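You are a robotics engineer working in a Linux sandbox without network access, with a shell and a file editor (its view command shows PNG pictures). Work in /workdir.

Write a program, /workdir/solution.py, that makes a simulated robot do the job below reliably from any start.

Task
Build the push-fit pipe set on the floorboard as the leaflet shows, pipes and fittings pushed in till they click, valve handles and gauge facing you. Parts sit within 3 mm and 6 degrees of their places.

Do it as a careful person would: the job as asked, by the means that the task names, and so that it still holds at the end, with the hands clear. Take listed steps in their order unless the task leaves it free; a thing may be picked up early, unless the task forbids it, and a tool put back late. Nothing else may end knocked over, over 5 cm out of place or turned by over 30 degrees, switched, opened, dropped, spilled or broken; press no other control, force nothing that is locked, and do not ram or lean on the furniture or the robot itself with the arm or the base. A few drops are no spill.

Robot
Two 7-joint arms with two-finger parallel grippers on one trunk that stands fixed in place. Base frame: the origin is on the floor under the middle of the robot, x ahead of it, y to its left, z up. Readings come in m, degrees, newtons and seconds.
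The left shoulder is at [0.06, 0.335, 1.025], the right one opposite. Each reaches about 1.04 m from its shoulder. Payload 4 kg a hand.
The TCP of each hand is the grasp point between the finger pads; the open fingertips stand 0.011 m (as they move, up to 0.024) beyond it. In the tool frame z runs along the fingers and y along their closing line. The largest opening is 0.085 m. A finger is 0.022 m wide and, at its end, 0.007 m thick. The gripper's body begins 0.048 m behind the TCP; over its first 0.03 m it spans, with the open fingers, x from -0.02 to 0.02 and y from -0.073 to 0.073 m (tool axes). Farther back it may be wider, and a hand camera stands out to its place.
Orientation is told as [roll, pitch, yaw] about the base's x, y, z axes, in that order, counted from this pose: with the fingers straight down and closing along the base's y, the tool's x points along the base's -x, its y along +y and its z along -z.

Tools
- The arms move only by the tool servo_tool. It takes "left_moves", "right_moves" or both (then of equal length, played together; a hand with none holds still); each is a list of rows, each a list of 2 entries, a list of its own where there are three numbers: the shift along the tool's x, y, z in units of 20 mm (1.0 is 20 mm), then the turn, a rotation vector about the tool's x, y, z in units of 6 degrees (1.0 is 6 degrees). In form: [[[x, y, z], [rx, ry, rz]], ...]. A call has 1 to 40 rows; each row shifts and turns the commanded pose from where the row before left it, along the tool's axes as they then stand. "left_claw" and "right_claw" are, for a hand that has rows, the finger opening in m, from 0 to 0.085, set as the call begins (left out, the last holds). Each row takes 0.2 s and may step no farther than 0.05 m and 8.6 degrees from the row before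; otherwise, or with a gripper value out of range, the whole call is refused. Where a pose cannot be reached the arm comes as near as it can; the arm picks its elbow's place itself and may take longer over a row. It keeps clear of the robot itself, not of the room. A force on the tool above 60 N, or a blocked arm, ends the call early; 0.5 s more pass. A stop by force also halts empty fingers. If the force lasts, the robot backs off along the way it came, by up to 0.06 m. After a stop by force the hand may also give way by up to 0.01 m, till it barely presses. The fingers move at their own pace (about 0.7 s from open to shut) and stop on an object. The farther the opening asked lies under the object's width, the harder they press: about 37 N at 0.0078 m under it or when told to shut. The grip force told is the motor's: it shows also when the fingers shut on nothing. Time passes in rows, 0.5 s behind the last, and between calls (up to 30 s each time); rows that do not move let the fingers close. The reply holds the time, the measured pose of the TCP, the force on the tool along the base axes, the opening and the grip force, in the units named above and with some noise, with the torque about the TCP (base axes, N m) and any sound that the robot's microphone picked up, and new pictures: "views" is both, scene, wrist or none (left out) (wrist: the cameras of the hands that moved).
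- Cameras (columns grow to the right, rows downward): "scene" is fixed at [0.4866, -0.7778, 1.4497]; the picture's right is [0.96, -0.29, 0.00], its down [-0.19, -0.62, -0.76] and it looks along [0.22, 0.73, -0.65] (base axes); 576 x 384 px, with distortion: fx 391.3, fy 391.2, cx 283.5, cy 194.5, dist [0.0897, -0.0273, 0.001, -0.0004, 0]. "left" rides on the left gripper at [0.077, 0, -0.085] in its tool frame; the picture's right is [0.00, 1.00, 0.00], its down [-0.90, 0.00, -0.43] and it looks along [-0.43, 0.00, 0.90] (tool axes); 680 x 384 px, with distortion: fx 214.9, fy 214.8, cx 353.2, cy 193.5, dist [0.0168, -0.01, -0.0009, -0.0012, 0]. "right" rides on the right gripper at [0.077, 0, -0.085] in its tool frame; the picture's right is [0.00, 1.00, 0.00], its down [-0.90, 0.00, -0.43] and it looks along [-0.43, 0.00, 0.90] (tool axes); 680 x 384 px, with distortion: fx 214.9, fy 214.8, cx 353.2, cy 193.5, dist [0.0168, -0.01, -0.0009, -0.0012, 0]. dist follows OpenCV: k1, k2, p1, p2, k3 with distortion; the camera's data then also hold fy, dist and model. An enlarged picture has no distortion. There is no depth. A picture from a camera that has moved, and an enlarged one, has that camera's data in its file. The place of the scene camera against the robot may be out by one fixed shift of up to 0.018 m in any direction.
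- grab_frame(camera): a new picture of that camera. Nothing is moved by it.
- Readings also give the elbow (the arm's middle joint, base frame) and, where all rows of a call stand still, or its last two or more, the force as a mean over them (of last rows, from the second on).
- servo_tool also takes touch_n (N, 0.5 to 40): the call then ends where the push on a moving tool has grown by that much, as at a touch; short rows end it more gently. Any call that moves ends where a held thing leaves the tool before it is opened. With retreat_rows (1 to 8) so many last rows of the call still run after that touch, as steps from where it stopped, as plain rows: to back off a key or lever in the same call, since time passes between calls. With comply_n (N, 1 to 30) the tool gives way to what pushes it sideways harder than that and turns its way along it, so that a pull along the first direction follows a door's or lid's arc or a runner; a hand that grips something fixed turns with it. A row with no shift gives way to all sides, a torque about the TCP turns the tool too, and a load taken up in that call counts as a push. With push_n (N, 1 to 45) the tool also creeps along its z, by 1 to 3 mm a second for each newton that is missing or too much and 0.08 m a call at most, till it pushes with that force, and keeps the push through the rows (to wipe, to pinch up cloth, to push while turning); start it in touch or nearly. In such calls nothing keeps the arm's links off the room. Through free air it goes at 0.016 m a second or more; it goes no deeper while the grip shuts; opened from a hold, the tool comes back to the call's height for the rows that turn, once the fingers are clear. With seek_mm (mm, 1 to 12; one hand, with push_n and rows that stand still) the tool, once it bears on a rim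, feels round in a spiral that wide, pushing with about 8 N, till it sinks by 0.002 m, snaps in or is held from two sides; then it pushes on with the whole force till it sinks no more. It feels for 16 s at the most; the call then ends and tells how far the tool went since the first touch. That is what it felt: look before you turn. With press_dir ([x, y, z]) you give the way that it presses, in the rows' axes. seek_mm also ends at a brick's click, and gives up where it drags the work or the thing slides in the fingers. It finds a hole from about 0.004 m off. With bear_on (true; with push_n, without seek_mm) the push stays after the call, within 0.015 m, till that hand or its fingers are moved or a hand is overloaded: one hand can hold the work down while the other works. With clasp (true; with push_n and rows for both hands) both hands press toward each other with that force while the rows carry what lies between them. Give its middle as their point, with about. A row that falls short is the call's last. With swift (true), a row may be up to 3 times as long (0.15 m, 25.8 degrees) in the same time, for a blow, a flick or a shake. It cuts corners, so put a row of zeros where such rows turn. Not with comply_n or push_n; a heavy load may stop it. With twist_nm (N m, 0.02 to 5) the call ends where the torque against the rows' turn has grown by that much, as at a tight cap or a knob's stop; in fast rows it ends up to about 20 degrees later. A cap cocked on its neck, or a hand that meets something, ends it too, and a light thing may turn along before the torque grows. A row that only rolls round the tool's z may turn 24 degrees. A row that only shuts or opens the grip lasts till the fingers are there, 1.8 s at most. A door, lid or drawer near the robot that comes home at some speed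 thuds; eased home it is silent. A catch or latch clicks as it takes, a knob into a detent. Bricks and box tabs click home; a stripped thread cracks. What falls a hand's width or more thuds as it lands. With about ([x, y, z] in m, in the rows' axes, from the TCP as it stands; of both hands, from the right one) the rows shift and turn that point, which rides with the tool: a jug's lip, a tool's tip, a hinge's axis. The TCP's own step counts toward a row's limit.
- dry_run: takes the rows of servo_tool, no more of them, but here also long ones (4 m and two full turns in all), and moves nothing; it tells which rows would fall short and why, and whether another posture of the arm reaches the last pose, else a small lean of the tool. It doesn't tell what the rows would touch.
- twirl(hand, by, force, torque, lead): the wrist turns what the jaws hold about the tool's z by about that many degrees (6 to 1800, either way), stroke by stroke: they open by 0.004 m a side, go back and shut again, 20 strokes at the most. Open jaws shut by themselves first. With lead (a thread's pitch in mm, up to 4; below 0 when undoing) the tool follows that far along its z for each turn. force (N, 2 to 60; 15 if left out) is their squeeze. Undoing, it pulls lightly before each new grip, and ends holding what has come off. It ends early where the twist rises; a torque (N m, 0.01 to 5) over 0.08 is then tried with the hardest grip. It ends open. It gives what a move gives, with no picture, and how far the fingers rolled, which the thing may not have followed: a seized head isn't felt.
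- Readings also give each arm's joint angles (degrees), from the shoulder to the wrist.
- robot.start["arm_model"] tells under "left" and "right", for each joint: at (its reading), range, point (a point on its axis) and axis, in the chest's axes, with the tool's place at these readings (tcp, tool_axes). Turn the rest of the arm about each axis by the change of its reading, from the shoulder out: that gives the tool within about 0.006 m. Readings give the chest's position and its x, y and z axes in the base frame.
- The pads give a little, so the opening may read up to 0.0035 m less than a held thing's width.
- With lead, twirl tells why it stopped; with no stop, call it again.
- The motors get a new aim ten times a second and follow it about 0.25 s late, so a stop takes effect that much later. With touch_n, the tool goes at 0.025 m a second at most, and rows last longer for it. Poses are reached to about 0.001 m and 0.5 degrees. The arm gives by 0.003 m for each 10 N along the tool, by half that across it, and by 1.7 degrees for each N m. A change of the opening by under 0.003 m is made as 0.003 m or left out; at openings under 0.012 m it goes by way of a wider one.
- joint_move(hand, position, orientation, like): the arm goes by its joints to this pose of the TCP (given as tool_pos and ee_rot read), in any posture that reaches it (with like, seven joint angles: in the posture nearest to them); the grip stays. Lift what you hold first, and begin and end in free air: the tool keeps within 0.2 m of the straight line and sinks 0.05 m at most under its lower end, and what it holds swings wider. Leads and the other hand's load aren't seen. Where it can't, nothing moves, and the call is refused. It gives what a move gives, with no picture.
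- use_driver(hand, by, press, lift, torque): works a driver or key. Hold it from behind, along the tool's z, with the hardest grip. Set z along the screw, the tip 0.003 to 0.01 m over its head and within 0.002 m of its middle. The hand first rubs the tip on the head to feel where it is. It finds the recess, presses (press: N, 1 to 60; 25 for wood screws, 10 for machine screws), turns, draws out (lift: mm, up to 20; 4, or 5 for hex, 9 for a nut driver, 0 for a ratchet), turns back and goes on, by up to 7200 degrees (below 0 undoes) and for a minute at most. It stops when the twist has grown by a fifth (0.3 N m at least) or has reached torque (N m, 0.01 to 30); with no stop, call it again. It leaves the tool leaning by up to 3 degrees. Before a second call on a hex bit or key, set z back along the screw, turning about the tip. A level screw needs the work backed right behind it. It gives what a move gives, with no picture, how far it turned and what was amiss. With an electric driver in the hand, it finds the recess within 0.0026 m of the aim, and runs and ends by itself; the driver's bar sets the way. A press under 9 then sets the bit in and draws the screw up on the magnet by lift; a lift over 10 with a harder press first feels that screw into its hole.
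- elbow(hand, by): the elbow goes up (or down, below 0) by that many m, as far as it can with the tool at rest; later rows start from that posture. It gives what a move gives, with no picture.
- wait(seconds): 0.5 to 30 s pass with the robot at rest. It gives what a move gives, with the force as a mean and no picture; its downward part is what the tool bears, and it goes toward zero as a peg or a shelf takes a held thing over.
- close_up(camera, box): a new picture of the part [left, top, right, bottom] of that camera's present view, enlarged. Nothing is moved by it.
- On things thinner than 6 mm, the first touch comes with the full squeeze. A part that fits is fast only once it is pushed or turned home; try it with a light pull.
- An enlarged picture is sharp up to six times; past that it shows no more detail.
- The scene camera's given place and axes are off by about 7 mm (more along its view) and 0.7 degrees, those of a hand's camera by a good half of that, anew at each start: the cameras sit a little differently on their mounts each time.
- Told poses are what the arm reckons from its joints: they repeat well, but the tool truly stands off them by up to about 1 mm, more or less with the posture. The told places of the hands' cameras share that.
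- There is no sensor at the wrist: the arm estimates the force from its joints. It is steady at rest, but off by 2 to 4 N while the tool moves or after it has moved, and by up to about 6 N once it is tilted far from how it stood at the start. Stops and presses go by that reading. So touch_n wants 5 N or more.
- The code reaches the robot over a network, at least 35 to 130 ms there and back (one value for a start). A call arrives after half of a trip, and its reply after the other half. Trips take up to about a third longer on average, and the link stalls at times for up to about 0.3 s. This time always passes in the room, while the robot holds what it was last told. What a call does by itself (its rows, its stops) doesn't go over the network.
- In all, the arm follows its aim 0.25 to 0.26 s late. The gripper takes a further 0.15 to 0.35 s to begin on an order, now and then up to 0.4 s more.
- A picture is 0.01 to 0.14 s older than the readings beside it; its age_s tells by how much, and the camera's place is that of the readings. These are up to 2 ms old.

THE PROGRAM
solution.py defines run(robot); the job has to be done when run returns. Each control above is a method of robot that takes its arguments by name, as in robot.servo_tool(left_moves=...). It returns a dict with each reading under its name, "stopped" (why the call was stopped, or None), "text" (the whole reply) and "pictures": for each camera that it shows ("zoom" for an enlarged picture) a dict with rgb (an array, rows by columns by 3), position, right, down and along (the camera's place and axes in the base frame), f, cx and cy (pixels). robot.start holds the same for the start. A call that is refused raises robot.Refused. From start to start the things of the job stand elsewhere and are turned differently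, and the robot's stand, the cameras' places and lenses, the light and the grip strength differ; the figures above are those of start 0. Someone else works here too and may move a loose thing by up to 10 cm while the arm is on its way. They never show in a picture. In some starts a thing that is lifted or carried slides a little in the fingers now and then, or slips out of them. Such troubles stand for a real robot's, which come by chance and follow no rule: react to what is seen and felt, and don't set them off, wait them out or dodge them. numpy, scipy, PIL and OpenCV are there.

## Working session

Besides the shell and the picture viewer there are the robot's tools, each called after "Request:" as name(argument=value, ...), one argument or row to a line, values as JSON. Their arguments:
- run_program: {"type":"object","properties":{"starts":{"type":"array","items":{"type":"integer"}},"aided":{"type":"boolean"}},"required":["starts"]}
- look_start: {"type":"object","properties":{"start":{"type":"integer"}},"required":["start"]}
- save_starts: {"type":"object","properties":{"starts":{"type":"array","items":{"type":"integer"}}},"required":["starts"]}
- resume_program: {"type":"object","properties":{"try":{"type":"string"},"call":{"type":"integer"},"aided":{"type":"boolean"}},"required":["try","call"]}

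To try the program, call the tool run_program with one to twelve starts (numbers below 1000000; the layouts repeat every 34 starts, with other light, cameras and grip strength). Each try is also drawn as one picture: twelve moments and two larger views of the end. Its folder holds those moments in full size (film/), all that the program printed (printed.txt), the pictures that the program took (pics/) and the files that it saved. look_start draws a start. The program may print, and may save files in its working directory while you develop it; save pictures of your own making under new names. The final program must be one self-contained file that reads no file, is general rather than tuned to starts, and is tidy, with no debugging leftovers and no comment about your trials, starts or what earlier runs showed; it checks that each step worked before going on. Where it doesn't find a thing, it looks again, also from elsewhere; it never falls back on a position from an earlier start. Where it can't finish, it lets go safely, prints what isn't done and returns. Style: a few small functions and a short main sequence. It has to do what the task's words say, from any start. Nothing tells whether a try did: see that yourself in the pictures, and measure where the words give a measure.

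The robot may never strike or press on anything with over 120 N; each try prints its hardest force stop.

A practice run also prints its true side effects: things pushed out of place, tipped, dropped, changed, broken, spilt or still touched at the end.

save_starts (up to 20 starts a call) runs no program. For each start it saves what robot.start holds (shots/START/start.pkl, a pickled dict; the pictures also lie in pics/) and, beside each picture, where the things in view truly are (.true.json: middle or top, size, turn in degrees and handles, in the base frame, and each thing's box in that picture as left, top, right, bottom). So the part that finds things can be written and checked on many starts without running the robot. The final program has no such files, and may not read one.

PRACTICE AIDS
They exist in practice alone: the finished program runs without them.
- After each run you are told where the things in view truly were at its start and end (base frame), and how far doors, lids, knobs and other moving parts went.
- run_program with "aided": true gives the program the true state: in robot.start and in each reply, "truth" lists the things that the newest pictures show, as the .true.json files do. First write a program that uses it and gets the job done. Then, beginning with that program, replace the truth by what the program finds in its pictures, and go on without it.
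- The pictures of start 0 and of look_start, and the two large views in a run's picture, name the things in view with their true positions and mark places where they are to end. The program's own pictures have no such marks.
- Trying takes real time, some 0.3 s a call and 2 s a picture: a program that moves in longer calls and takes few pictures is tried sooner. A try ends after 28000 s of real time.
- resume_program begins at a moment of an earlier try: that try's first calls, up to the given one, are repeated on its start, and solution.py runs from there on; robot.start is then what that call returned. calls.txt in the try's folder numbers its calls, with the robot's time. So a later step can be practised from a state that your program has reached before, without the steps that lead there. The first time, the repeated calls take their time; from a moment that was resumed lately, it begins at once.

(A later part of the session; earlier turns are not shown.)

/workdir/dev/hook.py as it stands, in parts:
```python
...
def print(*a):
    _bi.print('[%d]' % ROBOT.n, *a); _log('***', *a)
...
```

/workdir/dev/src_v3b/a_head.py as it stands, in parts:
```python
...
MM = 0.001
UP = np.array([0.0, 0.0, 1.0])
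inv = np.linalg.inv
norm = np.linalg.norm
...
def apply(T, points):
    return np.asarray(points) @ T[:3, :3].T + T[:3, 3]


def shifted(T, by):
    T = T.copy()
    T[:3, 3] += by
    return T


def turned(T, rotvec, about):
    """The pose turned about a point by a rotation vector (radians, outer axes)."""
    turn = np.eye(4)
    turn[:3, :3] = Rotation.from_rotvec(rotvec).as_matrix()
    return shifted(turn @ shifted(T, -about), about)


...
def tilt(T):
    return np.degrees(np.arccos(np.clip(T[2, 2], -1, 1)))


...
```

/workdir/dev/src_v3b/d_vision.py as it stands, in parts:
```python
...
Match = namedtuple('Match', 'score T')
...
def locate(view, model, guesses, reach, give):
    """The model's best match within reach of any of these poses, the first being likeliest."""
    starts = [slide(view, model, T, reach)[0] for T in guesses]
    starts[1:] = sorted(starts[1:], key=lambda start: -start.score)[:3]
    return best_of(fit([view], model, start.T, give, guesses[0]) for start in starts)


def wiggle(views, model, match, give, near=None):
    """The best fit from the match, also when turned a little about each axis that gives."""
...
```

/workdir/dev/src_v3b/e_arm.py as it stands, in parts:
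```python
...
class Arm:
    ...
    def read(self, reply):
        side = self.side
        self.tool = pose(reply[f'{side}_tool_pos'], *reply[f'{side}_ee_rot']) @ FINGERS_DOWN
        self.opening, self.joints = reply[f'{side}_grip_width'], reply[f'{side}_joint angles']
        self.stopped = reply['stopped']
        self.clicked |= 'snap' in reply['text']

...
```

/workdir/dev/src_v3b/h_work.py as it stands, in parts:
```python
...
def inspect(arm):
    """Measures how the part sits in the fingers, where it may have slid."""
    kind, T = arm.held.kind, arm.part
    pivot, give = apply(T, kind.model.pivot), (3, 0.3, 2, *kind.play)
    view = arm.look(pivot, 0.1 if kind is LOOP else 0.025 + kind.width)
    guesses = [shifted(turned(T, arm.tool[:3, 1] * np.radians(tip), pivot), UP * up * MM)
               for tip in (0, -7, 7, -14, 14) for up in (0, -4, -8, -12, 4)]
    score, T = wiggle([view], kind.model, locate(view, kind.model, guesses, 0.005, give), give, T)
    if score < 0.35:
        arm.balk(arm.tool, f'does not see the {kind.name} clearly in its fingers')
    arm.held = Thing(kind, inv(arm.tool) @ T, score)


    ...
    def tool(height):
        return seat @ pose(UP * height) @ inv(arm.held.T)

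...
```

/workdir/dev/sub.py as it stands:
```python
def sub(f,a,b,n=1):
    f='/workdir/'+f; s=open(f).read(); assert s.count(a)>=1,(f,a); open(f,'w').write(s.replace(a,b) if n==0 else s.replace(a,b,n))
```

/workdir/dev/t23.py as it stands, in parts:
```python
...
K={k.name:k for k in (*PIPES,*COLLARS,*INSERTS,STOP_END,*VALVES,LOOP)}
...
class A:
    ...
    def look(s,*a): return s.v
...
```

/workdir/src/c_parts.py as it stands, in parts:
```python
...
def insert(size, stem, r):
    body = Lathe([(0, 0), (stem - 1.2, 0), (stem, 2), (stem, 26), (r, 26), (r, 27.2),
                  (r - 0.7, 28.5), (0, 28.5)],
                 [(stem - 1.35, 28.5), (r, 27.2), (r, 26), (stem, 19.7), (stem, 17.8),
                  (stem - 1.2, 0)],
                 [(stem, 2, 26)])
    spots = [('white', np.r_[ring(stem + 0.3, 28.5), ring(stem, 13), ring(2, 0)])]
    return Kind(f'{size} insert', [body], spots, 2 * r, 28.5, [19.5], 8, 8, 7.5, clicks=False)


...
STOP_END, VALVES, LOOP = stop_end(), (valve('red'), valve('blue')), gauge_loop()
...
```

View /workdir/pics/m.png

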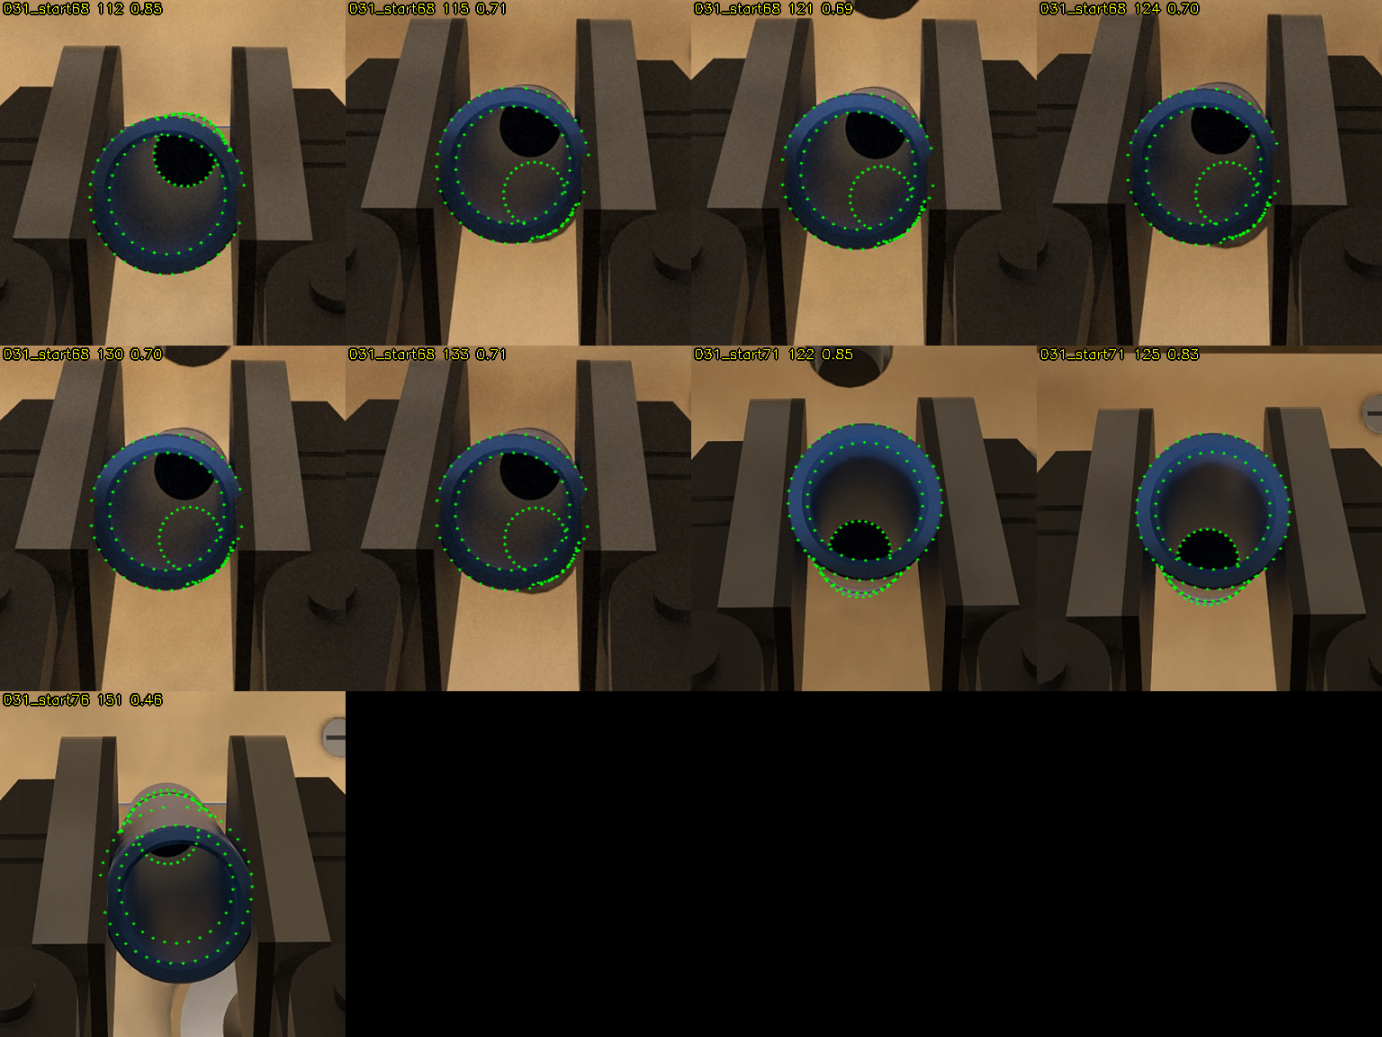

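```bash
cd /workdir && cat > dev/t24.py <<'E'
"""inspect from disturbed priors: t24.py cases.pk [filter]"""
exec(open('/workdir/dev/t23.py').read().split("def one")[0])
ref={}
for e in E:
    e['ref']=e['res']
E=[e for e in E if not (e['d']=='031_start68' and e['n']>100) and not (e['d']=='031_start71' and e['n'] in (122,125))][::int(__import__('os').environ.get('STEP',1))]
def one(e):
    cv2.setNumThreads(1); k=K[e['name']]; rnd=np.random.default_rng(e['n']+len(e['d'])); out=[]
    for big in (0,1):
        T=e['res']; tip,up,dx=rnd.uniform((-9,-2,-3),(9,8,3)) if big else rnd.uniform((-3,-1,-1),(3,3,1))
        T0=shifted(turned(T,e['tool'][:3,1]*np.radians(tip),apply(T,k.model.pivot)),np.array([dx,0,up])*MM)
        a=A(e,T0); t0=time.process_time(); inspect(a); dt=time.process_time()-t0; D=inv(T)@a.tool@a.held.T
        out.append((k.name.split()[-1],big,norm(D[:2,3])*1000,D[2,3]*1000,tilt(D),a.held.score,e['score'],dt,e['d'],e['n'],tip,up,dx))
    return out
if __name__=='__main__':
    with Pool(2) as p: R=sum(p.map(one,E,1),[])
    for name in dict.fromkeys(r[0] for r in R):
        for big in (0,1):
            S=np.array([r[2:8] for r in R if r[0]==name and r[1]==big])
            print('%-7s big %d n %3d foot>1.2mm %2d >2.5 %2d  median foot %.2f tilt %.1f  tilt>3 %2d  dz>2 %2d  score lost>0.1 %2d time %.1f'%(name,big,len(S),(S[:,0]>1.2).sum(),(S[:,0]>2.5).sum(),np.median(S[:,0]),np.median(S[:,2]),(S[:,2]>3).sum(),(abs(S[:,1])>2).sum(),(S[:,4]-S[:,3]>0.1).sum(),S[:,5].mean()))
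    pickle.dump(R,open('/tmp/t24.pk','wb'))
E
export OMP_NUM_THREADS=1 OPENBLAS_NUM_THREADS=1; time STEP=2 python3 dev/t24.py dev/insp031.pk
```

```text
pipe    big 0 n  32 foot>1.2mm  2 >2.5  2  median foot 0.11 tilt 0.1  tilt>3  0  dz>2  1  score lost>0.1  6 time 0.3
pipe    big 1 n  32 foot>1.2mm  6 >2.5  4  median foot 0.18 tilt 0.1  tilt>3  2  dz>2  3  score lost>0.1  8 time 0.3
collar  big 0 n  28 foot>1.2mm  0 >2.5  0  median foot 0.02 tilt 0.2  tilt>3  0  dz>2  0  score lost>0.1  0 time 0.3
collar  big 1 n  28 foot>1.2mm  0 >2.5  0  median foot 0.07 tilt 0.5  tilt>3  0  dz>2  0  score lost>0.1  0 time 0.3
insert  big 0 n  28 foot>1.2mm  1 >2.5  0  median foot 0.45 tilt 0.8  tilt>3  0  dz>2  0  score lost>0.1  0 time 0.2
insert  big 1 n  28 foot>1.2mm 21 >2.5 11  median foot 2.16 tilt 4.7  tilt>3 18  dz>2  4  score lost>0.1 11 time 0.2
end     big 0 n  14 foot>1.2mm  0 >2.5  0  median foot 0.06 tilt 0.2  tilt>3  0  dz>2  0  score lost>0.1  0 time 0.3
end     big 1 n  14 foot>1.2mm  0 >2.5  0  median foot 0.11 tilt 0.2  tilt>3  0  dz>2  0  score lost>0.1  0 time 0.3
valve   big 0 n  23 foot>1.2mm  0 >2.5  0  median foot 0.03 tilt 0.0  tilt>3  0  dz>2  0  score lost>0.1  0 time 0.8
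valve   big 1 n  23 foot>1.2mm  0 >2.5  0  median foot 0.02 tilt 0.0  tilt>3  0  dz>2  0  score lost>0.1  0 time 0.8
loop    big 0 n   8 foot>1.2mm  2 >2.5  1  median foot 0.09 tilt 0.1  tilt>3  0  dz>2  0  score lost>0.1  0 time 0.8
loop    big 1 n   8 foot>1.2mm  6 >2.5  1  median foot 1.91 tilt 1.1  tilt>3  1  dz>2  2  score lost>0.1  4 time 0.8
real	0m56.291s
user	1m50.090s
sys	0m1.147s
```

```bash
cd /workdir && cat runs/0{20,21,22,23,24,28,30,31}_*/printed.txt | grep -v "forced drop\|cpu\|is built" | sed 's/^\[[0-9]*\] //; s/the \(left\|right\) hand //; s/\[.*\]//' | sort | uniq -c | sort -rn | head -40; ls -d runs/0{20,21,22,23,24,28,30,31}_* | wc -l; grep -l seek_mm dev/*.py; grep -B9 -A9 "did not get" runs/0{24,28,30}_*/log.txt | cut -c6-130 | head -80
```

```text
     23 met something on its way to the wide insert
     18 does not reach 
     15 does not see the wide insert where it was
     11 met something on its way to the red valve
      6 turned TRUE off 
      6 the left arm does not reach 
      5 the gauge loop slipped out of the fingers
      5 no gauge loop is to be seen
      4 the thin red pipe slipped out of the fingers
      4 the thin collar slipped out of the fingers
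      4 the blue valve did not go in
      4 FAILED the wide insert could not be fitted
      3 the wide collar slipped out of the fingers
      3 the thin insert slipped out of the fingers
      3 the gauge loop did not go in
      3 the blue valve slipped out of the fingers
      3 first drop at 4
      3 does not see the wide collar where it was
      3 does not see the stop end where it was
      3 did not get the thin blue pipe in
      3 FAILED the red valve could not be fitted
      2 the wide insert slipped out of the fingers
      2 the wide collar is not where it was
      2 the thin insert is not where it was
      2 the thin blue pipe slipped out of the fingers
      2 met something on its way to the blue valve
      2 first drop at 8
      2 does not see the thin collar where it was
      1 the wide insert is not where it was
      1 the wide insert could not be fitted
      1 the wide blue pipe slipped out of the fingers
      1 the thin blue pipe could not be fitted
      1 the stop end slipped out of the fingers
      1 the stop end did not go in
      1 the right arm does not reach 
      1 the red valve slipped out of the fingers
      1 the red valve is not home
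      1 the red valve could not be fitted
      1 the gauge loop could not be fitted
      1 the fingers missed the thin insert
49
dev/e8.py
024_start37/log.txt- 362    examine  0.91 wide insert seed [698. 268. 761.] at [697. 267. 763.] tilt 2 TRUE off [-1.  0.  1.]
024_start37/log.txt- 362 wide insert at [697. 267. 763.] score 0.91 tilt 2: left direct cost 0.9 l23 y-15 r0
024_start37/log.txt- 364    pick     0.96 d[-0.1  0.1 -0.7] r[ 0.  0. -0.]
024_start37/log.txt- 366    feel short 1.2  F[1.2 0.  0.9] 
024_start37/log.txt- 367    fingers 21.1
024_start37/log.txt- 371    inspect  0.75 d[-0.2 -0.  -0.4] r[-0.   0.8  0. ]
024_start37/log.txt- 372    aim      0.99 d[ 0.1 -0.3  0. ] r[-0.  0.  0.]
024_start37/log.txt- 374    inspect  0.76 d[-0.1 -0.  -0.2] r[-0.   0.7 -0. ]
024_start37/log.txt- 376    feel short 17.9 touch F[1.4 0.7 1.9] foot[705.4  12.2 874.9]
024_start37/log.txt: 376 *** the left hand did not get the wide insert in
024_start37/log.txt- 379    inspect  0.79 d[ 0.1 -0.  -0.3] r[-0.  -2.2 -0. ]
024_start37/log.txt- 380    aim      0.96 d[ 0.  -0.3  0.1] r[-0. -0. -0.]
024_start37/log.txt- 382    inspect  0.78 d[ 0.1 -0.   0.2] r[-0. -1. -0.]
024_start37/log.txt- 384    feel short 0.8  F[ 0.5 -0.6  0.3] foot[704.3  13.  856.5]
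024_start37/log.txt- 385    fingers 34.9
024_start37/log.txt- 387    settle   0.93 d[-0.1  0.5  0.4] r[ 0.  0. -0.]
024_start37/log.txt- 397    examine  0.76 wide insert seed [779. 186. 746.] at [778. 186. 749.] tilt 84 TRUE off [ 0.  0. -1.
024_start37/log.txt- 397 wide insert at [778. 186. 749.] score 0.76 tilt 84: left RESCUE cost 63.9 l26 y8 r-15 (5s)
024_start37/log.txt- 400    pick     0.90 d[-1.2 -0.1 -0.2] r[-0.  0.  0.]
```

```bash
cd /workdir && grep -n -B3 -A6 seek_mm dev/e8.py | head -50; grep -l seek_mm runs/*/solution.py; grep -h -i "seek\|spiral\|since the first" runs/0[01]*/printed.txt | head -12 | cut -c1-400
```

```text
26-        print(name); G=leaning((-0.002,0,length-0.012),25)
27-        pick(L,at(tr[name+' pipe'][0]),G,d,0.14); over(L,HOLES[k],G)
28-        L.by([0,0,-0.04],step=0.005,touch_n=8); L.say('  touch %s'%foot(L,G))
29:        push(L,G,26,**([{},dict(comply_n=3),dict(seek_mm=3),{}][k])); leave(L,d); print(truth(robot,name))
30-        tops.append(HOLES[k]+[0,0,length-0.034])
31-    for A,sg in ((L,1),(R,-1)):
32-        if sg<0: L.by([0,0,0.05]); L.go(leaning((0.55,0.35,1.0),25))
33-        for k in ((0,1) if sg>0 else (3,2)):
34-            name,d=('thin pipe collar',0.041) if k in (0,3) else ('wide pipe collar',0.048)
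35-            print(name); t=[t for t in tr[name] if t['centre'][1]*sg>0][0]
runs/014_start1/solution.py
  push [704.5731 -72.6496 764.2214] 97.5 [ 0.7017 -0.0725  0.8642] [0.1, 25.5, -179.8] F [1.3 3.  7.2] T [-0.3, -0.24, -0.21] w 0.022  ['the left tool went since the first touch: [-0.0012, 0.0008, -0.0001]']
  push [703.9819 -72.3993 764.1422] 114.3 [ 0.7006 -0.0714  0.8641] [0.6, 25.8, 179.3] F [ 3.6 -1.6  6.6] T [-0.06, -0.22, 0.04] w 0.022  ['the left tool went since the first touch: [-0.0012, 0.001, -0.0001]']
  push [702.9996 -72.2834 764.272 ] 131.0 [ 0.6991 -0.0705  0.8642] [1.1, 26.1, 179.6] F [ 5.3 -4.3  7. ] T [-0.05, -0.32, 0.04] w 0.022  ['the left tool went since the first touch: [-0.0016, 0.0008, -0.0001]']
```

```bash
cd /workdir && cat > /tmp/e.py <<'E'
exec(open('/workdir/dev/sub.py').read())
sub('src/h_work.py','''    kind, T = arm.held.kind, arm.part
    pivot, give = apply(T, kind.model.pivot), (3, 0.3, 2, *kind.play)
    view = arm.look(pivot, 0.1 if kind is LOOP else 0.025 + kind.width)
    guesses = [shifted(turned(T, arm.tool[:3, 1] * np.radians(tip), pivot), UP * up * MM)
               for tip in (0, -7, 7, -14, 14) for up in (0, -4, -8, -12, 4)]
    score, T = wiggle([view], kind.model, locate(view, kind.model, guesses, 0.005, give), give, T)
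''','''    kind, near = arm.held.kind, arm.part
    model, give, T = kind.model, (3, 0.3, 2, *kind.play), near
    view = arm.look(apply(T, model.pivot), 0.1 if kind is LOOP else 0.025 + kind.width)
    for _ in range(2):
        guesses = [turned(T, arm.tool[:3, 1] * np.radians(tip), apply(T, model.pivot))
                   for tip in np.arange(-12, 13, 1.5)]
        guesses += [shifted(T, UP * up * MM) for up in (-3, -6, -9, -12, 3)]
        score, T = locate(view, model, [near] + guesses, 0.006, give)
    score, T = wiggle([view], model, Match(score, T), give, near)
''')
E
python3 /tmp/e.py; export OMP_NUM_THREADS=1 OPENBLAS_NUM_THREADS=1; time STEP=2 python3 dev/t24.py dev/insp031.pk;  python3 dev/t23.py dev/insp031.pk | cut -c1-190
```

```text
pipe    big 0 n  32 foot>1.2mm  1 >2.5  1  median foot 0.05 tilt 0.0  tilt>3  0  dz>2  1  score lost>0.1  0 time 0.5
pipe    big 1 n  32 foot>1.2mm  1 >2.5  1  median foot 0.06 tilt 0.0  tilt>3  1  dz>2  4  score lost>0.1  1 time 0.5
collar  big 0 n  28 foot>1.2mm  0 >2.5  0  median foot 0.02 tilt 0.2  tilt>3  0  dz>2  0  score lost>0.1  0 time 0.5
collar  big 1 n  28 foot>1.2mm  0 >2.5  0  median foot 0.07 tilt 0.5  tilt>3  0  dz>2  0  score lost>0.1  0 time 0.5
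insert  big 0 n  28 foot>1.2mm  3 >2.5  0  median foot 0.46 tilt 0.9  tilt>3  2  dz>2  0  score lost>0.1  0 time 0.3
insert  big 1 n  28 foot>1.2mm 21 >2.5 11  median foot 2.16 tilt 4.7  tilt>3 18  dz>2  4  score lost>0.1 12 time 0.3
end     big 0 n  14 foot>1.2mm  0 >2.5  0  median foot 0.06 tilt 0.2  tilt>3  0  dz>2  0  score lost>0.1  0 time 0.5
end     big 1 n  14 foot>1.2mm  0 >2.5  0  median foot 0.13 tilt 0.3  tilt>3  0  dz>2  0  score lost>0.1  0 time 0.5
valve   big 0 n  23 foot>1.2mm  0 >2.5  0  median foot 0.02 tilt 0.0  tilt>3  0  dz>2  0  score lost>0.1  0 time 1.3
valve   big 1 n  23 foot>1.2mm  0 >2.5  0  median foot 0.02 tilt 0.0  tilt>3  0  dz>2  0  score lost>0.1  0 time 1.2
loop    big 0 n   8 foot>1.2mm  2 >2.5  1  median foot 0.10 tilt 0.1  tilt>3  0  dz>2  0  score lost>0.1  0 time 1.1
loop    big 1 n   8 foot>1.2mm  4 >2.5  1  median foot 1.09 tilt 0.6  tilt>3  1  dz>2  1  score lost>0.1  3 time 1.2
031_start68 112 thin blue pipe l35 score 0.84 (0.86) foot [0.7 0.3 1.5] r [ 0.2 -1.1  0. ] (old [-11.7  -0.6   1.9] [-0.3  7.   0. ]) tilt 1.3 true 1 err [-0.1  0.4  1.3]
031_start68 115 thin blue pipe l42 score 0.81 (0.86) foot [12.4  0.7  1.1] r [ 0.5 -8.2  0. ] (old [ 0.  -0.1 -0. ] [-0.1 -0.  -0. ]) tilt 7.8 true 8 err [-0.   0.2  1.2]
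031_start68 121 thin blue pipe l42 score 0.76 (0.83) foot [12.1  0.7  1.2] r [ 0.5 -8.4 -0. ] (old [-0.9 -0.1  0. ] [-0.1  0.2 -0. ]) tilt 8.5 true 8 err [0.1 0.1 1.3]
031_start68 124 thin blue pipe l42 score 0.70 (0.85) foot [-0.1 -0.   0.1] r [-0.  0. -0.] (old [-0.  -0.   0.1] [-0.  0. -0.]) tilt 0.2 true 8 err [-6.5 -0.5  0.7]
031_start68 130 thin blue pipe l43 score 0.70 (0.84) foot [ 0.1  0.  -0. ] r [ 0. -0. -0.] (old [ 0.1 -0.  -0. ] [ 0. -0. -0.]) tilt 0.1 true 8 err [-6.1  0.1 -0. ]
031_start68 133 thin blue pipe l42 score 0.71 (0.84) foot [-0.1  0.   0. ] r [0.  0.1 0. ] (old [-0.1 -0.   0. ] [-0.  0.  0.]) tilt 0.4 true 8 err [-6.6 -0.8  0.1]
031_start69 264 wide insert    l35 score 0.86 (0.86) foot [-0.8  0.   0.2] r [ 0.   1.5 -0. ] (old [-0.7  0.   0.2] [ 0.   1.4 -0. ]) tilt 1.7 true 0 err [-0.5 -0.2  0.3]
031_start69 351 red valve      l25 score 0.71 (0.71) foot [-0.   0.1 -0.1] r [ 0.1  0.2 -1.4] (old [-0.   0.1 -0.1] [0.1 0.2 0. ]) tilt 0.3 true 0 err [ 0.3 -0.5 -0.4]
031_start70 245 wide insert    l25 score 0.79 (0.80) foot [-0.8 -0.  -0.1] r [-0.   1.5  0. ] (old [-0.1 -0.  -0.2] [-0.   0.1 -0. ]) tilt 1.7 true 1 err [-0.9  0.5 -1. ]
031_start70 356 red valve      l25 score 0.68 (0.68) foot [ 0.  -0.1 -0. ] r [-0.1 -0.   0.6] (old [ 0.  -0.1  0. ] [-0.1 -0.   1.5]) tilt 0.3 true 0 err [ 0.3 -0.5  0.4]
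031_start70 376 blue valve     l25 score 0.72 (0.72) foot [0.5 0.2 0.3] r [ 0.2 -0.5 -1.5] (old [0.5 0.2 0.3] [ 0.2 -0.5 -1.5]) tilt 0.4 true 0 err [ 1.1 -0.4  1.5]
031_start71 122 thin blue pipe l45 score 0.85 (0.89) foot [-0.  -0.3  0.9] r [-0.2 -0.  -0. ] (old [ 3.  -0.   0.7] [-0.1 -2.  -0. ]) tilt 0.4 true 0 err [-0.7  0.1  0.4]
031_start71 125 thin blue pipe l43 score 0.83 (0.91) foot [-2.8 -0.3  0.3] r [-0.2  1.8  0. ] (old [-0.1 -0.2  0.1] [-0.1  0.1  0. ]) tilt 2.0 true 2 err [-0.2 -0.5  0.5]
031_start71 361 red valve      l25 score 0.71 (0.71) foot [-0.2  0.  -0.1] r [ 0.   0.2 -1.3] (old [-0.2  0.  -0.1] [ 0.   0.2 -1.3]) tilt 0.3 true 0 err [-0.4 -0.5  0.1]
031_start71 364 red valve      l26 score 0.70 (0.70) foot [ 0. -0.  0.] r [-0.  -0.   1.7] (old [ 0. -0.  0.] [-0.  -0.   1.7]) tilt 0.2 true 0 err [-0.  -1.4  0.7]
031_start71 385 blue valve     l25 score 0.71 (0.71) foot [-0.4 -0.  -0.1] r [-0.   0.1 -1.7] (old [-0.4 -0.  -0.1] [-0.   0.1 -1.7]) tilt 0.2 true 0 err [-0.4 -1.8  0.2]
031_start71 391 blue valve     l25 score 0.72 (0.72) foot [0. 0. 0.] r [0. 0. 0.] (old [-0. -0. -0.] [-0.  -0.   1.8]) tilt 0.2 true 0 err [ 0.5 -1.6  0.4]
031_start71 393 blue valve     l25 score 0.72 (0.72) foot [-0.  0.  0.] r [ 0.   0.  -0.5] (old [-0.  0.  0.] [0.  0.  1.3]) tilt 0.2 true 0 err [ 0.5 -1.5  0.4]
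031_start71 410 gauge loop     l35 score 0.78 (0.77) foot [2.  0.  1.3] r [ 0.  -1.2  0.2] (old [2.  0.  1.3] [ 0.  -1.2  0.1]) tilt 0.8 true None err [0. 0. 0.]
031_start72 268 wide insert    l35 score 0.83 (0.83) foot [-0.5  0.  -0. ] r [ 0.   1.3 -0. ] (old [-0.5  0.  -0. ] [ 0.   1.3 -0. ]) tilt 1.2 true 0 err [-0.5  0.3  0.2]
031_start72 356 red valve      l25 score 0.75 (0.75) foot [-0.1 -0.1  0.2] r [-0.1  0.2 -2.7] (old [-0.1 -0.1  0.2] [-0.1  0.2 -2.7]) tilt 0.3 true 0 err [-0.3 -0.2  0.8]
031_start72 359 red valve      l25 score 0.74 (0.74) foot [-0. -0. -0.] r [-0.   0.   1.3] (old [-0. -0. -0.] [-0.   0.   1.3]) tilt 0.2 true 0 err [0.3 0.1 0.3]
031_start72 362 red valve      l25 score 0.74 (0.74) foot [ 0.  -0.   0.1] r [0. 0. 2.] (old [ 0.  -0.   0.1] [0. 0. 2.]) tilt 0.2 true 0 err [ 0.1 -0.2  0.7]
031_start74 243 wide insert    l25 score 0.76 (0.76) foot [-1.  -0.  -0.8] r [-0.   1.3  0. ] (old [-1.  -0.  -0.8] [-0.   1.3  0. ]) tilt 1.3 true 0 err [-0.8  0.7 -0.2]
031_start74 356 red valve      l25 score 0.75 (0.75) foot [-0.   0.  -0.1] r [-0.  -0.   1.6] (old [-0.   0.  -0.1] [-0.  -0.   1.7]) tilt 0.2 true 0 err [-0.1 -0.2  0.3]
031_start74 358 red valve      l25 score 0.74 (0.74) foot [ 0.  -0.   0.1] r [ 0.   0.  -2.2] (old [ 0.  -0.   0.1] [ 0.   0.  -2.2]) tilt 0.3 true 0 err [-0.   0.3  0.4]
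031_start74 360 red valve      l25 score 0.75 (0.75) foot [-0. -0. -0.] r [-0.   0.  -2.4] (old [-0. -0. -0.] [-0.   0.  -2.4]) tilt 0.1 true 0 err [-0.2  0.4  0.4]
031_start74 379 blue valve     l25 score 0.74 (0.74) foot [-0.5  0.1  0.1] r [0.1 0.2 1.5] (old [-0.5  0.1  0.1] [0.1 0.2 1.5]) tilt 0.0 true 0 err [-0.5 -0.6  0.7]
031_start74 382 blue valve     l25 score 0.73 (0.73) foot [0. 0. 0.] r [-0.   0.   1.3] (old [0. 0. 0.] [-0.   0.   1.3]) tilt 0.1 true 0 err [-0.3 -0.1  0.9]
031_start74 385 blue valve     l25 score 0.74 (0.74) foot [-0.  -0.  -0.1] r [-0.  -0.   0.3] (old [-0. -0.  0.] [-0.   0.  -1.4]) tilt 0.1 true 0 err [-0.2  0.2  0.5]
031_start76 151 thin blue pipe l35 score 0.82 (0.80) foot [1.3 0.2 0.8] r [ 0.2 -2.2  0. ] (old [1.3 0.2 0.8] [ 0.2 -2.2  0. ]) tilt 2.0 true 2 err [-0.  -0.1  0.6]
031_start76 240 thin collar    l25 score 0.89 (0.89) foot [-1.2  0.  -3.7] r [0.  4.1 0. ] (old [-1.2  0.  -3.7] [0.  4.1 0. ]) tilt 4.6 true 5 err [-0.3  0.1 -0.3]
031_start76 354 stop end       l35 score 0.78 (0.77) foot [ 0.5  0.  -0.7] r [ 0.2 -1.3  0. ] (old [ 0.5 -0.  -0.6] [ 0.2 -1.4  0. ]) tilt 1.4 true 1 err [-1.  -0.3 -0.9]
031_start76 492 gauge loop     l20 score 0.55 (0.55) foot [-1.2  1.7 -0.7] r [1.1 1.3 0.1] (old [-1.3  1.7 -0.7] [1.1 1.3 0.1]) tilt 91.6 true None err [0. 0. 0.]
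031_start76 512 gauge loop     l0 score 0.73 (0.73) foot [-4.6 -0.3  1.5] r [-0.1  2.1 -0.1] (old [-4.6 -0.3  1.5] [-0.1  2.1 -0.1]) tilt 88.0 true None err [0. 0. 0.]
031_start77 265 wide insert    l35 score 0.82 (0.82) foot [-0.6  0.  -0.7] r [ 0.   1.2 -0. ] (old [-0.6  0.  -0.7] [ 0.   1.2 -0. ]) tilt 1.0 true 1 err [-0.8 -0.1 -0.8]
031_start77 355 red valve      l25 score 0.74 (0.74) foot [ 0.2 -0.1  0.4] r [-0.1  0.3  0. ] (old [ 0.2 -0.1  0.4] [-0.1  0.3  2. ]) tilt 0.5 true 0 err [-0.9  0.   0.5]
031_start77 358 red valve      l25 score 0.74 (0.74) foot [-0. -0.  0.] r [-0.  0. -2.] (old [-0. -0.  0.] [-0.  0. -2.]) tilt 0.2 true 0 err [-0.9  0.6  0.7]
274 rms turn [0.16  0.892 0.444] old [0.155 0.682 0.488] foot [1.163 0.219 0.433] old [0.887 0.205 0.425] err [0.813 0.562 0.55 ] score 0.78
real	1m26.620s
user	2m49.:00s
sys	0m1.159s
```

```bash
cd /workdir && export OMP_NUM_THREADS=1 OPENBLAS_NUM_THREADS=1; python3 dev/t23.py dev/insp031.pk "031_start69:264,031_start70:245,031_start74:243,031_start70:224,031_start70:285,031_start77:265,031_start69:224,031_start69:285" | cut -c1-150
```

```text
031_start69 224 thin insert    l25 score 0.59 (0.61) foot [ 0.1 -0.  -0.4] r [-0.  -0.2 -0. ] (old [ 0.1  0.  -0.5] [-0.  -0.2  0. ]) tilt 0.2 true 1 
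031_start69 264 wide insert    l35 score 0.86 (0.86) foot [-0.8  0.   0.2] r [ 0.   1.5 -0. ] (old [-0.7  0.   0.2] [ 0.   1.4 -0. ]) tilt 1.7 true 0 
031_start70 224 thin insert    l25 score 0.57 (0.57) foot [ 0.  -0.  -0.6] r [ 0. -0. -0.] (old [ 0.  -0.  -0.6] [ 0. -0. -0.]) tilt 0.2 true 1 err [-
031_start70 245 wide insert    l25 score 0.79 (0.80) foot [-0.8 -0.  -0.1] r [-0.   1.5  0. ] (old [-0.1 -0.  -0.2] [-0.   0.1 -0. ]) tilt 1.7 true 1 
031_start74 243 wide insert    l25 score 0.76 (0.76) foot [-1.  -0.  -0.8] r [-0.   1.3  0. ] (old [-1.  -0.  -0.8] [-0.   1.3  0. ]) tilt 1.3 true 0 
031_start77 265 wide insert    l35 score 0.82 (0.82) foot [-0.6  0.  -0.7] r [ 0.   1.2 -0. ] (old [-0.6  0.  -0.7] [ 0.   1.2 -0. ]) tilt 1.0 true 1 
6 rms turn [0.021 0.724 0.   ] old [0.022 0.697 0.   ] foot [0.425 0.021 0.347] old [0.406 0.021 0.33 ] err [0.169 0.355 0.463] score 0.73
```

View /workdir/pics/m.png

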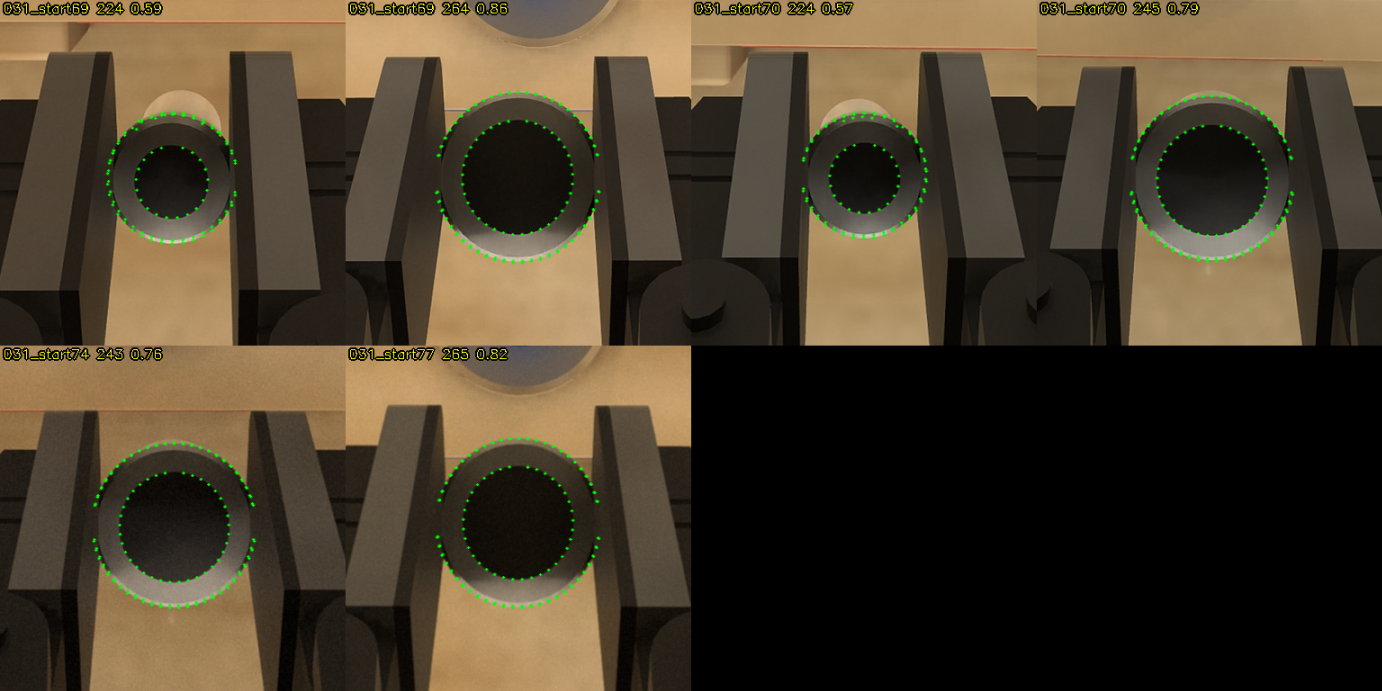

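```bash
cd /workdir && export OMP_NUM_THREADS=1 OPENBLAS_NUM_THREADS=1; python3 - <<'E'
exec(open('/workdir/dev/sub.py').read())
sub('src/c_parts.py',"""                  (stem - 1.2, 0)],
""","""                  (stem, 2), (stem - 1.2, 0)],
""")
sub('src/c_parts.py',"""[19.5], 8, 8, 7.5, clicks=False)""","""[19.5], 8, 8, 7.5,
                clicks=False, play=(0.5, 1, 0.05))""")
sub('src/h_work.py',"np.arange(-12, 13, 1.5)","range(-12, 13)")
E
python3 dev/t23.py dev/insp031.pk insert | cut -c1-170; python3 dev/t24.py dev/insp031.pk insert,pipe; python3 dev/t23.py dev/insp031.pk "031_start69:264,031_start70:245,031_start74:243,031_start70:224,031_start69:224,031_start68:124,031_start68:130,031_start68:133" | cut -c1-170
```

```text
031_start69 264 wide insert    l35 score 0.84 (0.86) foot [-0.3  0.   0.1] r [ 0.   0.4 -0. ] (old [-0.7  0.   0.2] [ 0.   1.4 -0. ]) tilt 0.7 true 0 err [-0.2 -0.2  0.2]
031_start72 268 wide insert    l35 score 0.80 (0.83) foot [-0.1  0.  -0.1] r [ 0.   0.4 -0. ] (old [-0.5  0.  -0. ] [ 0.   1.3 -0. ]) tilt 0.3 true 0 err [-0.3  0.3  0.1]
031_start74 243 wide insert    l25 score 0.77 (0.76) foot [-0.3 -0.1 -0.8] r [-0.1 -0.1 -0. ] (old [-1.  -0.  -0.8] [-0.   1.3  0. ]) tilt 0.1 true 0 err [-0.5  0.7 -0.2]
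031_start74 246 wide insert    l27 score 0.72 (0.74) foot [0.8 0.  0.5] r [-0.  -1.3 -0. ] (old [-0.3  0.   0.1] [ 0.   0.7 -0. ]) tilt 1.3 true 1 err [ 0.   0.8 -0.2]
031_start77 265 wide insert    l35 score 0.80 (0.82) foot [-0.2  0.  -0.7] r [ 0.   0.5 -0. ] (old [-0.6  0.  -0.7] [ 0.   1.2 -0. ]) tilt 0.3 true 1 err [-0.6 -0.1 -0.8]
56 rms turn [0.168 0.297 0.   ] old [0.024 0.638 0.   ] foot [0.216 0.099 0.371] old [0.354 0.025 0.36 ] err [0.443 0.552 0.497] score 0.72
pipe    big 0 n  63 foot>1.2mm  2 >2.5  1  median foot 0.04 tilt 0.0  tilt>3  0  dz>2  2  score lost>0.1  0 time 0.5
pipe    big 1 n  63 foot>1.2mm  3 >2.5  2  median foot 0.06 tilt 0.0  tilt>3  1  dz>2  5  score lost>0.1  1 time 0.5
insert  big 0 n  56 foot>1.2mm  6 >2.5  0  median foot 0.60 tilt 1.3  tilt>3  1  dz>2  0  score lost>0.1  4 time 0.3
insert  big 1 n  56 foot>1.2mm 42 >2.5 26  median foot 2.44 tilt 5.0  tilt>3 37  dz>2 13  score lost>0.1 27 time 0.3
031_start68 124 thin blue pipe l42 score 0.70 (0.85) foot [-0.1 -0.   0.1] r [-0.  0. -0.] (old [-0.  -0.   0.1] [-0.  0. -0.]) tilt 0.2 true 8 err [-6.5 -0.5  0.7]
031_start68 130 thin blue pipe l43 score 0.70 (0.84) foot [ 0.1  0.  -0. ] r [ 0. -0. -0.] (old [ 0.1 -0.  -0. ] [ 0. -0. -0.]) tilt 0.1 true 8 err [-6.1  0.1 -0. ]
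031_start68 133 thin blue pipe l42 score 0.71 (0.84) foot [-0.1  0.   0. ] r [0.  0.1 0. ] (old [-0.1 -0.   0. ] [-0.  0.  0.]) tilt 0.4 true 8 err [-6.6 -0.8  0.1]
031_start69 224 thin insert    l25 score 0.58 (0.61) foot [-0.  -0.2 -0.4] r [-0.4  0.1 -0. ] (old [ 0.1  0.  -0.5] [-0.  -0.2  0. ]) tilt 0.5 true 1 err [-1.   0.5 -0.7]
031_start69 264 wide insert    l35 score 0.84 (0.86) foot [-0.3  0.   0.1] r [ 0.   0.4 -0. ] (old [-0.7  0.   0.2] [ 0.   1.4 -0. ]) tilt 0.7 true 0 err [-0.2 -0.2  0.2]
031_start70 224 thin insert    l25 score 0.59 (0.57) foot [-0.1  0.1 -0.7] r [ 0.3  0.2 -0. ] (old [ 0.  -0.  -0.6] [ 0. -0. -0.]) tilt 0.5 true 1 err [-0.9 -0.  -1.2]
031_start70 245 wide insert    l25 score 0.79 (0.80) foot [-0.3 -0.1 -0.3] r [-0.2  0.3 -0. ] (old [-0.1 -0.  -0.2] [-0.   0.1 -0. ]) tilt 0.5 true 1 err [-0.7  0.4 -1.1]
031_start74 243 wide insert    l25 score 0.77 (0.76) foot [-0.3 -0.1 -0.8] r [-0.1 -0.1 -0. ] (old [-1.  -0.  -0.8] [-0.   1.3  0. ]) tilt 0.1 true 0 err [-0.5  0.7 -0.2]
8 rms turn [0.172 0.163 0.   ] old [0.018 0.614 0.   ] foot [0.126 0.094 0.325] old [0.384 0.021 0.33 ] err [2.793 0.466 0.634] score 0.71
```

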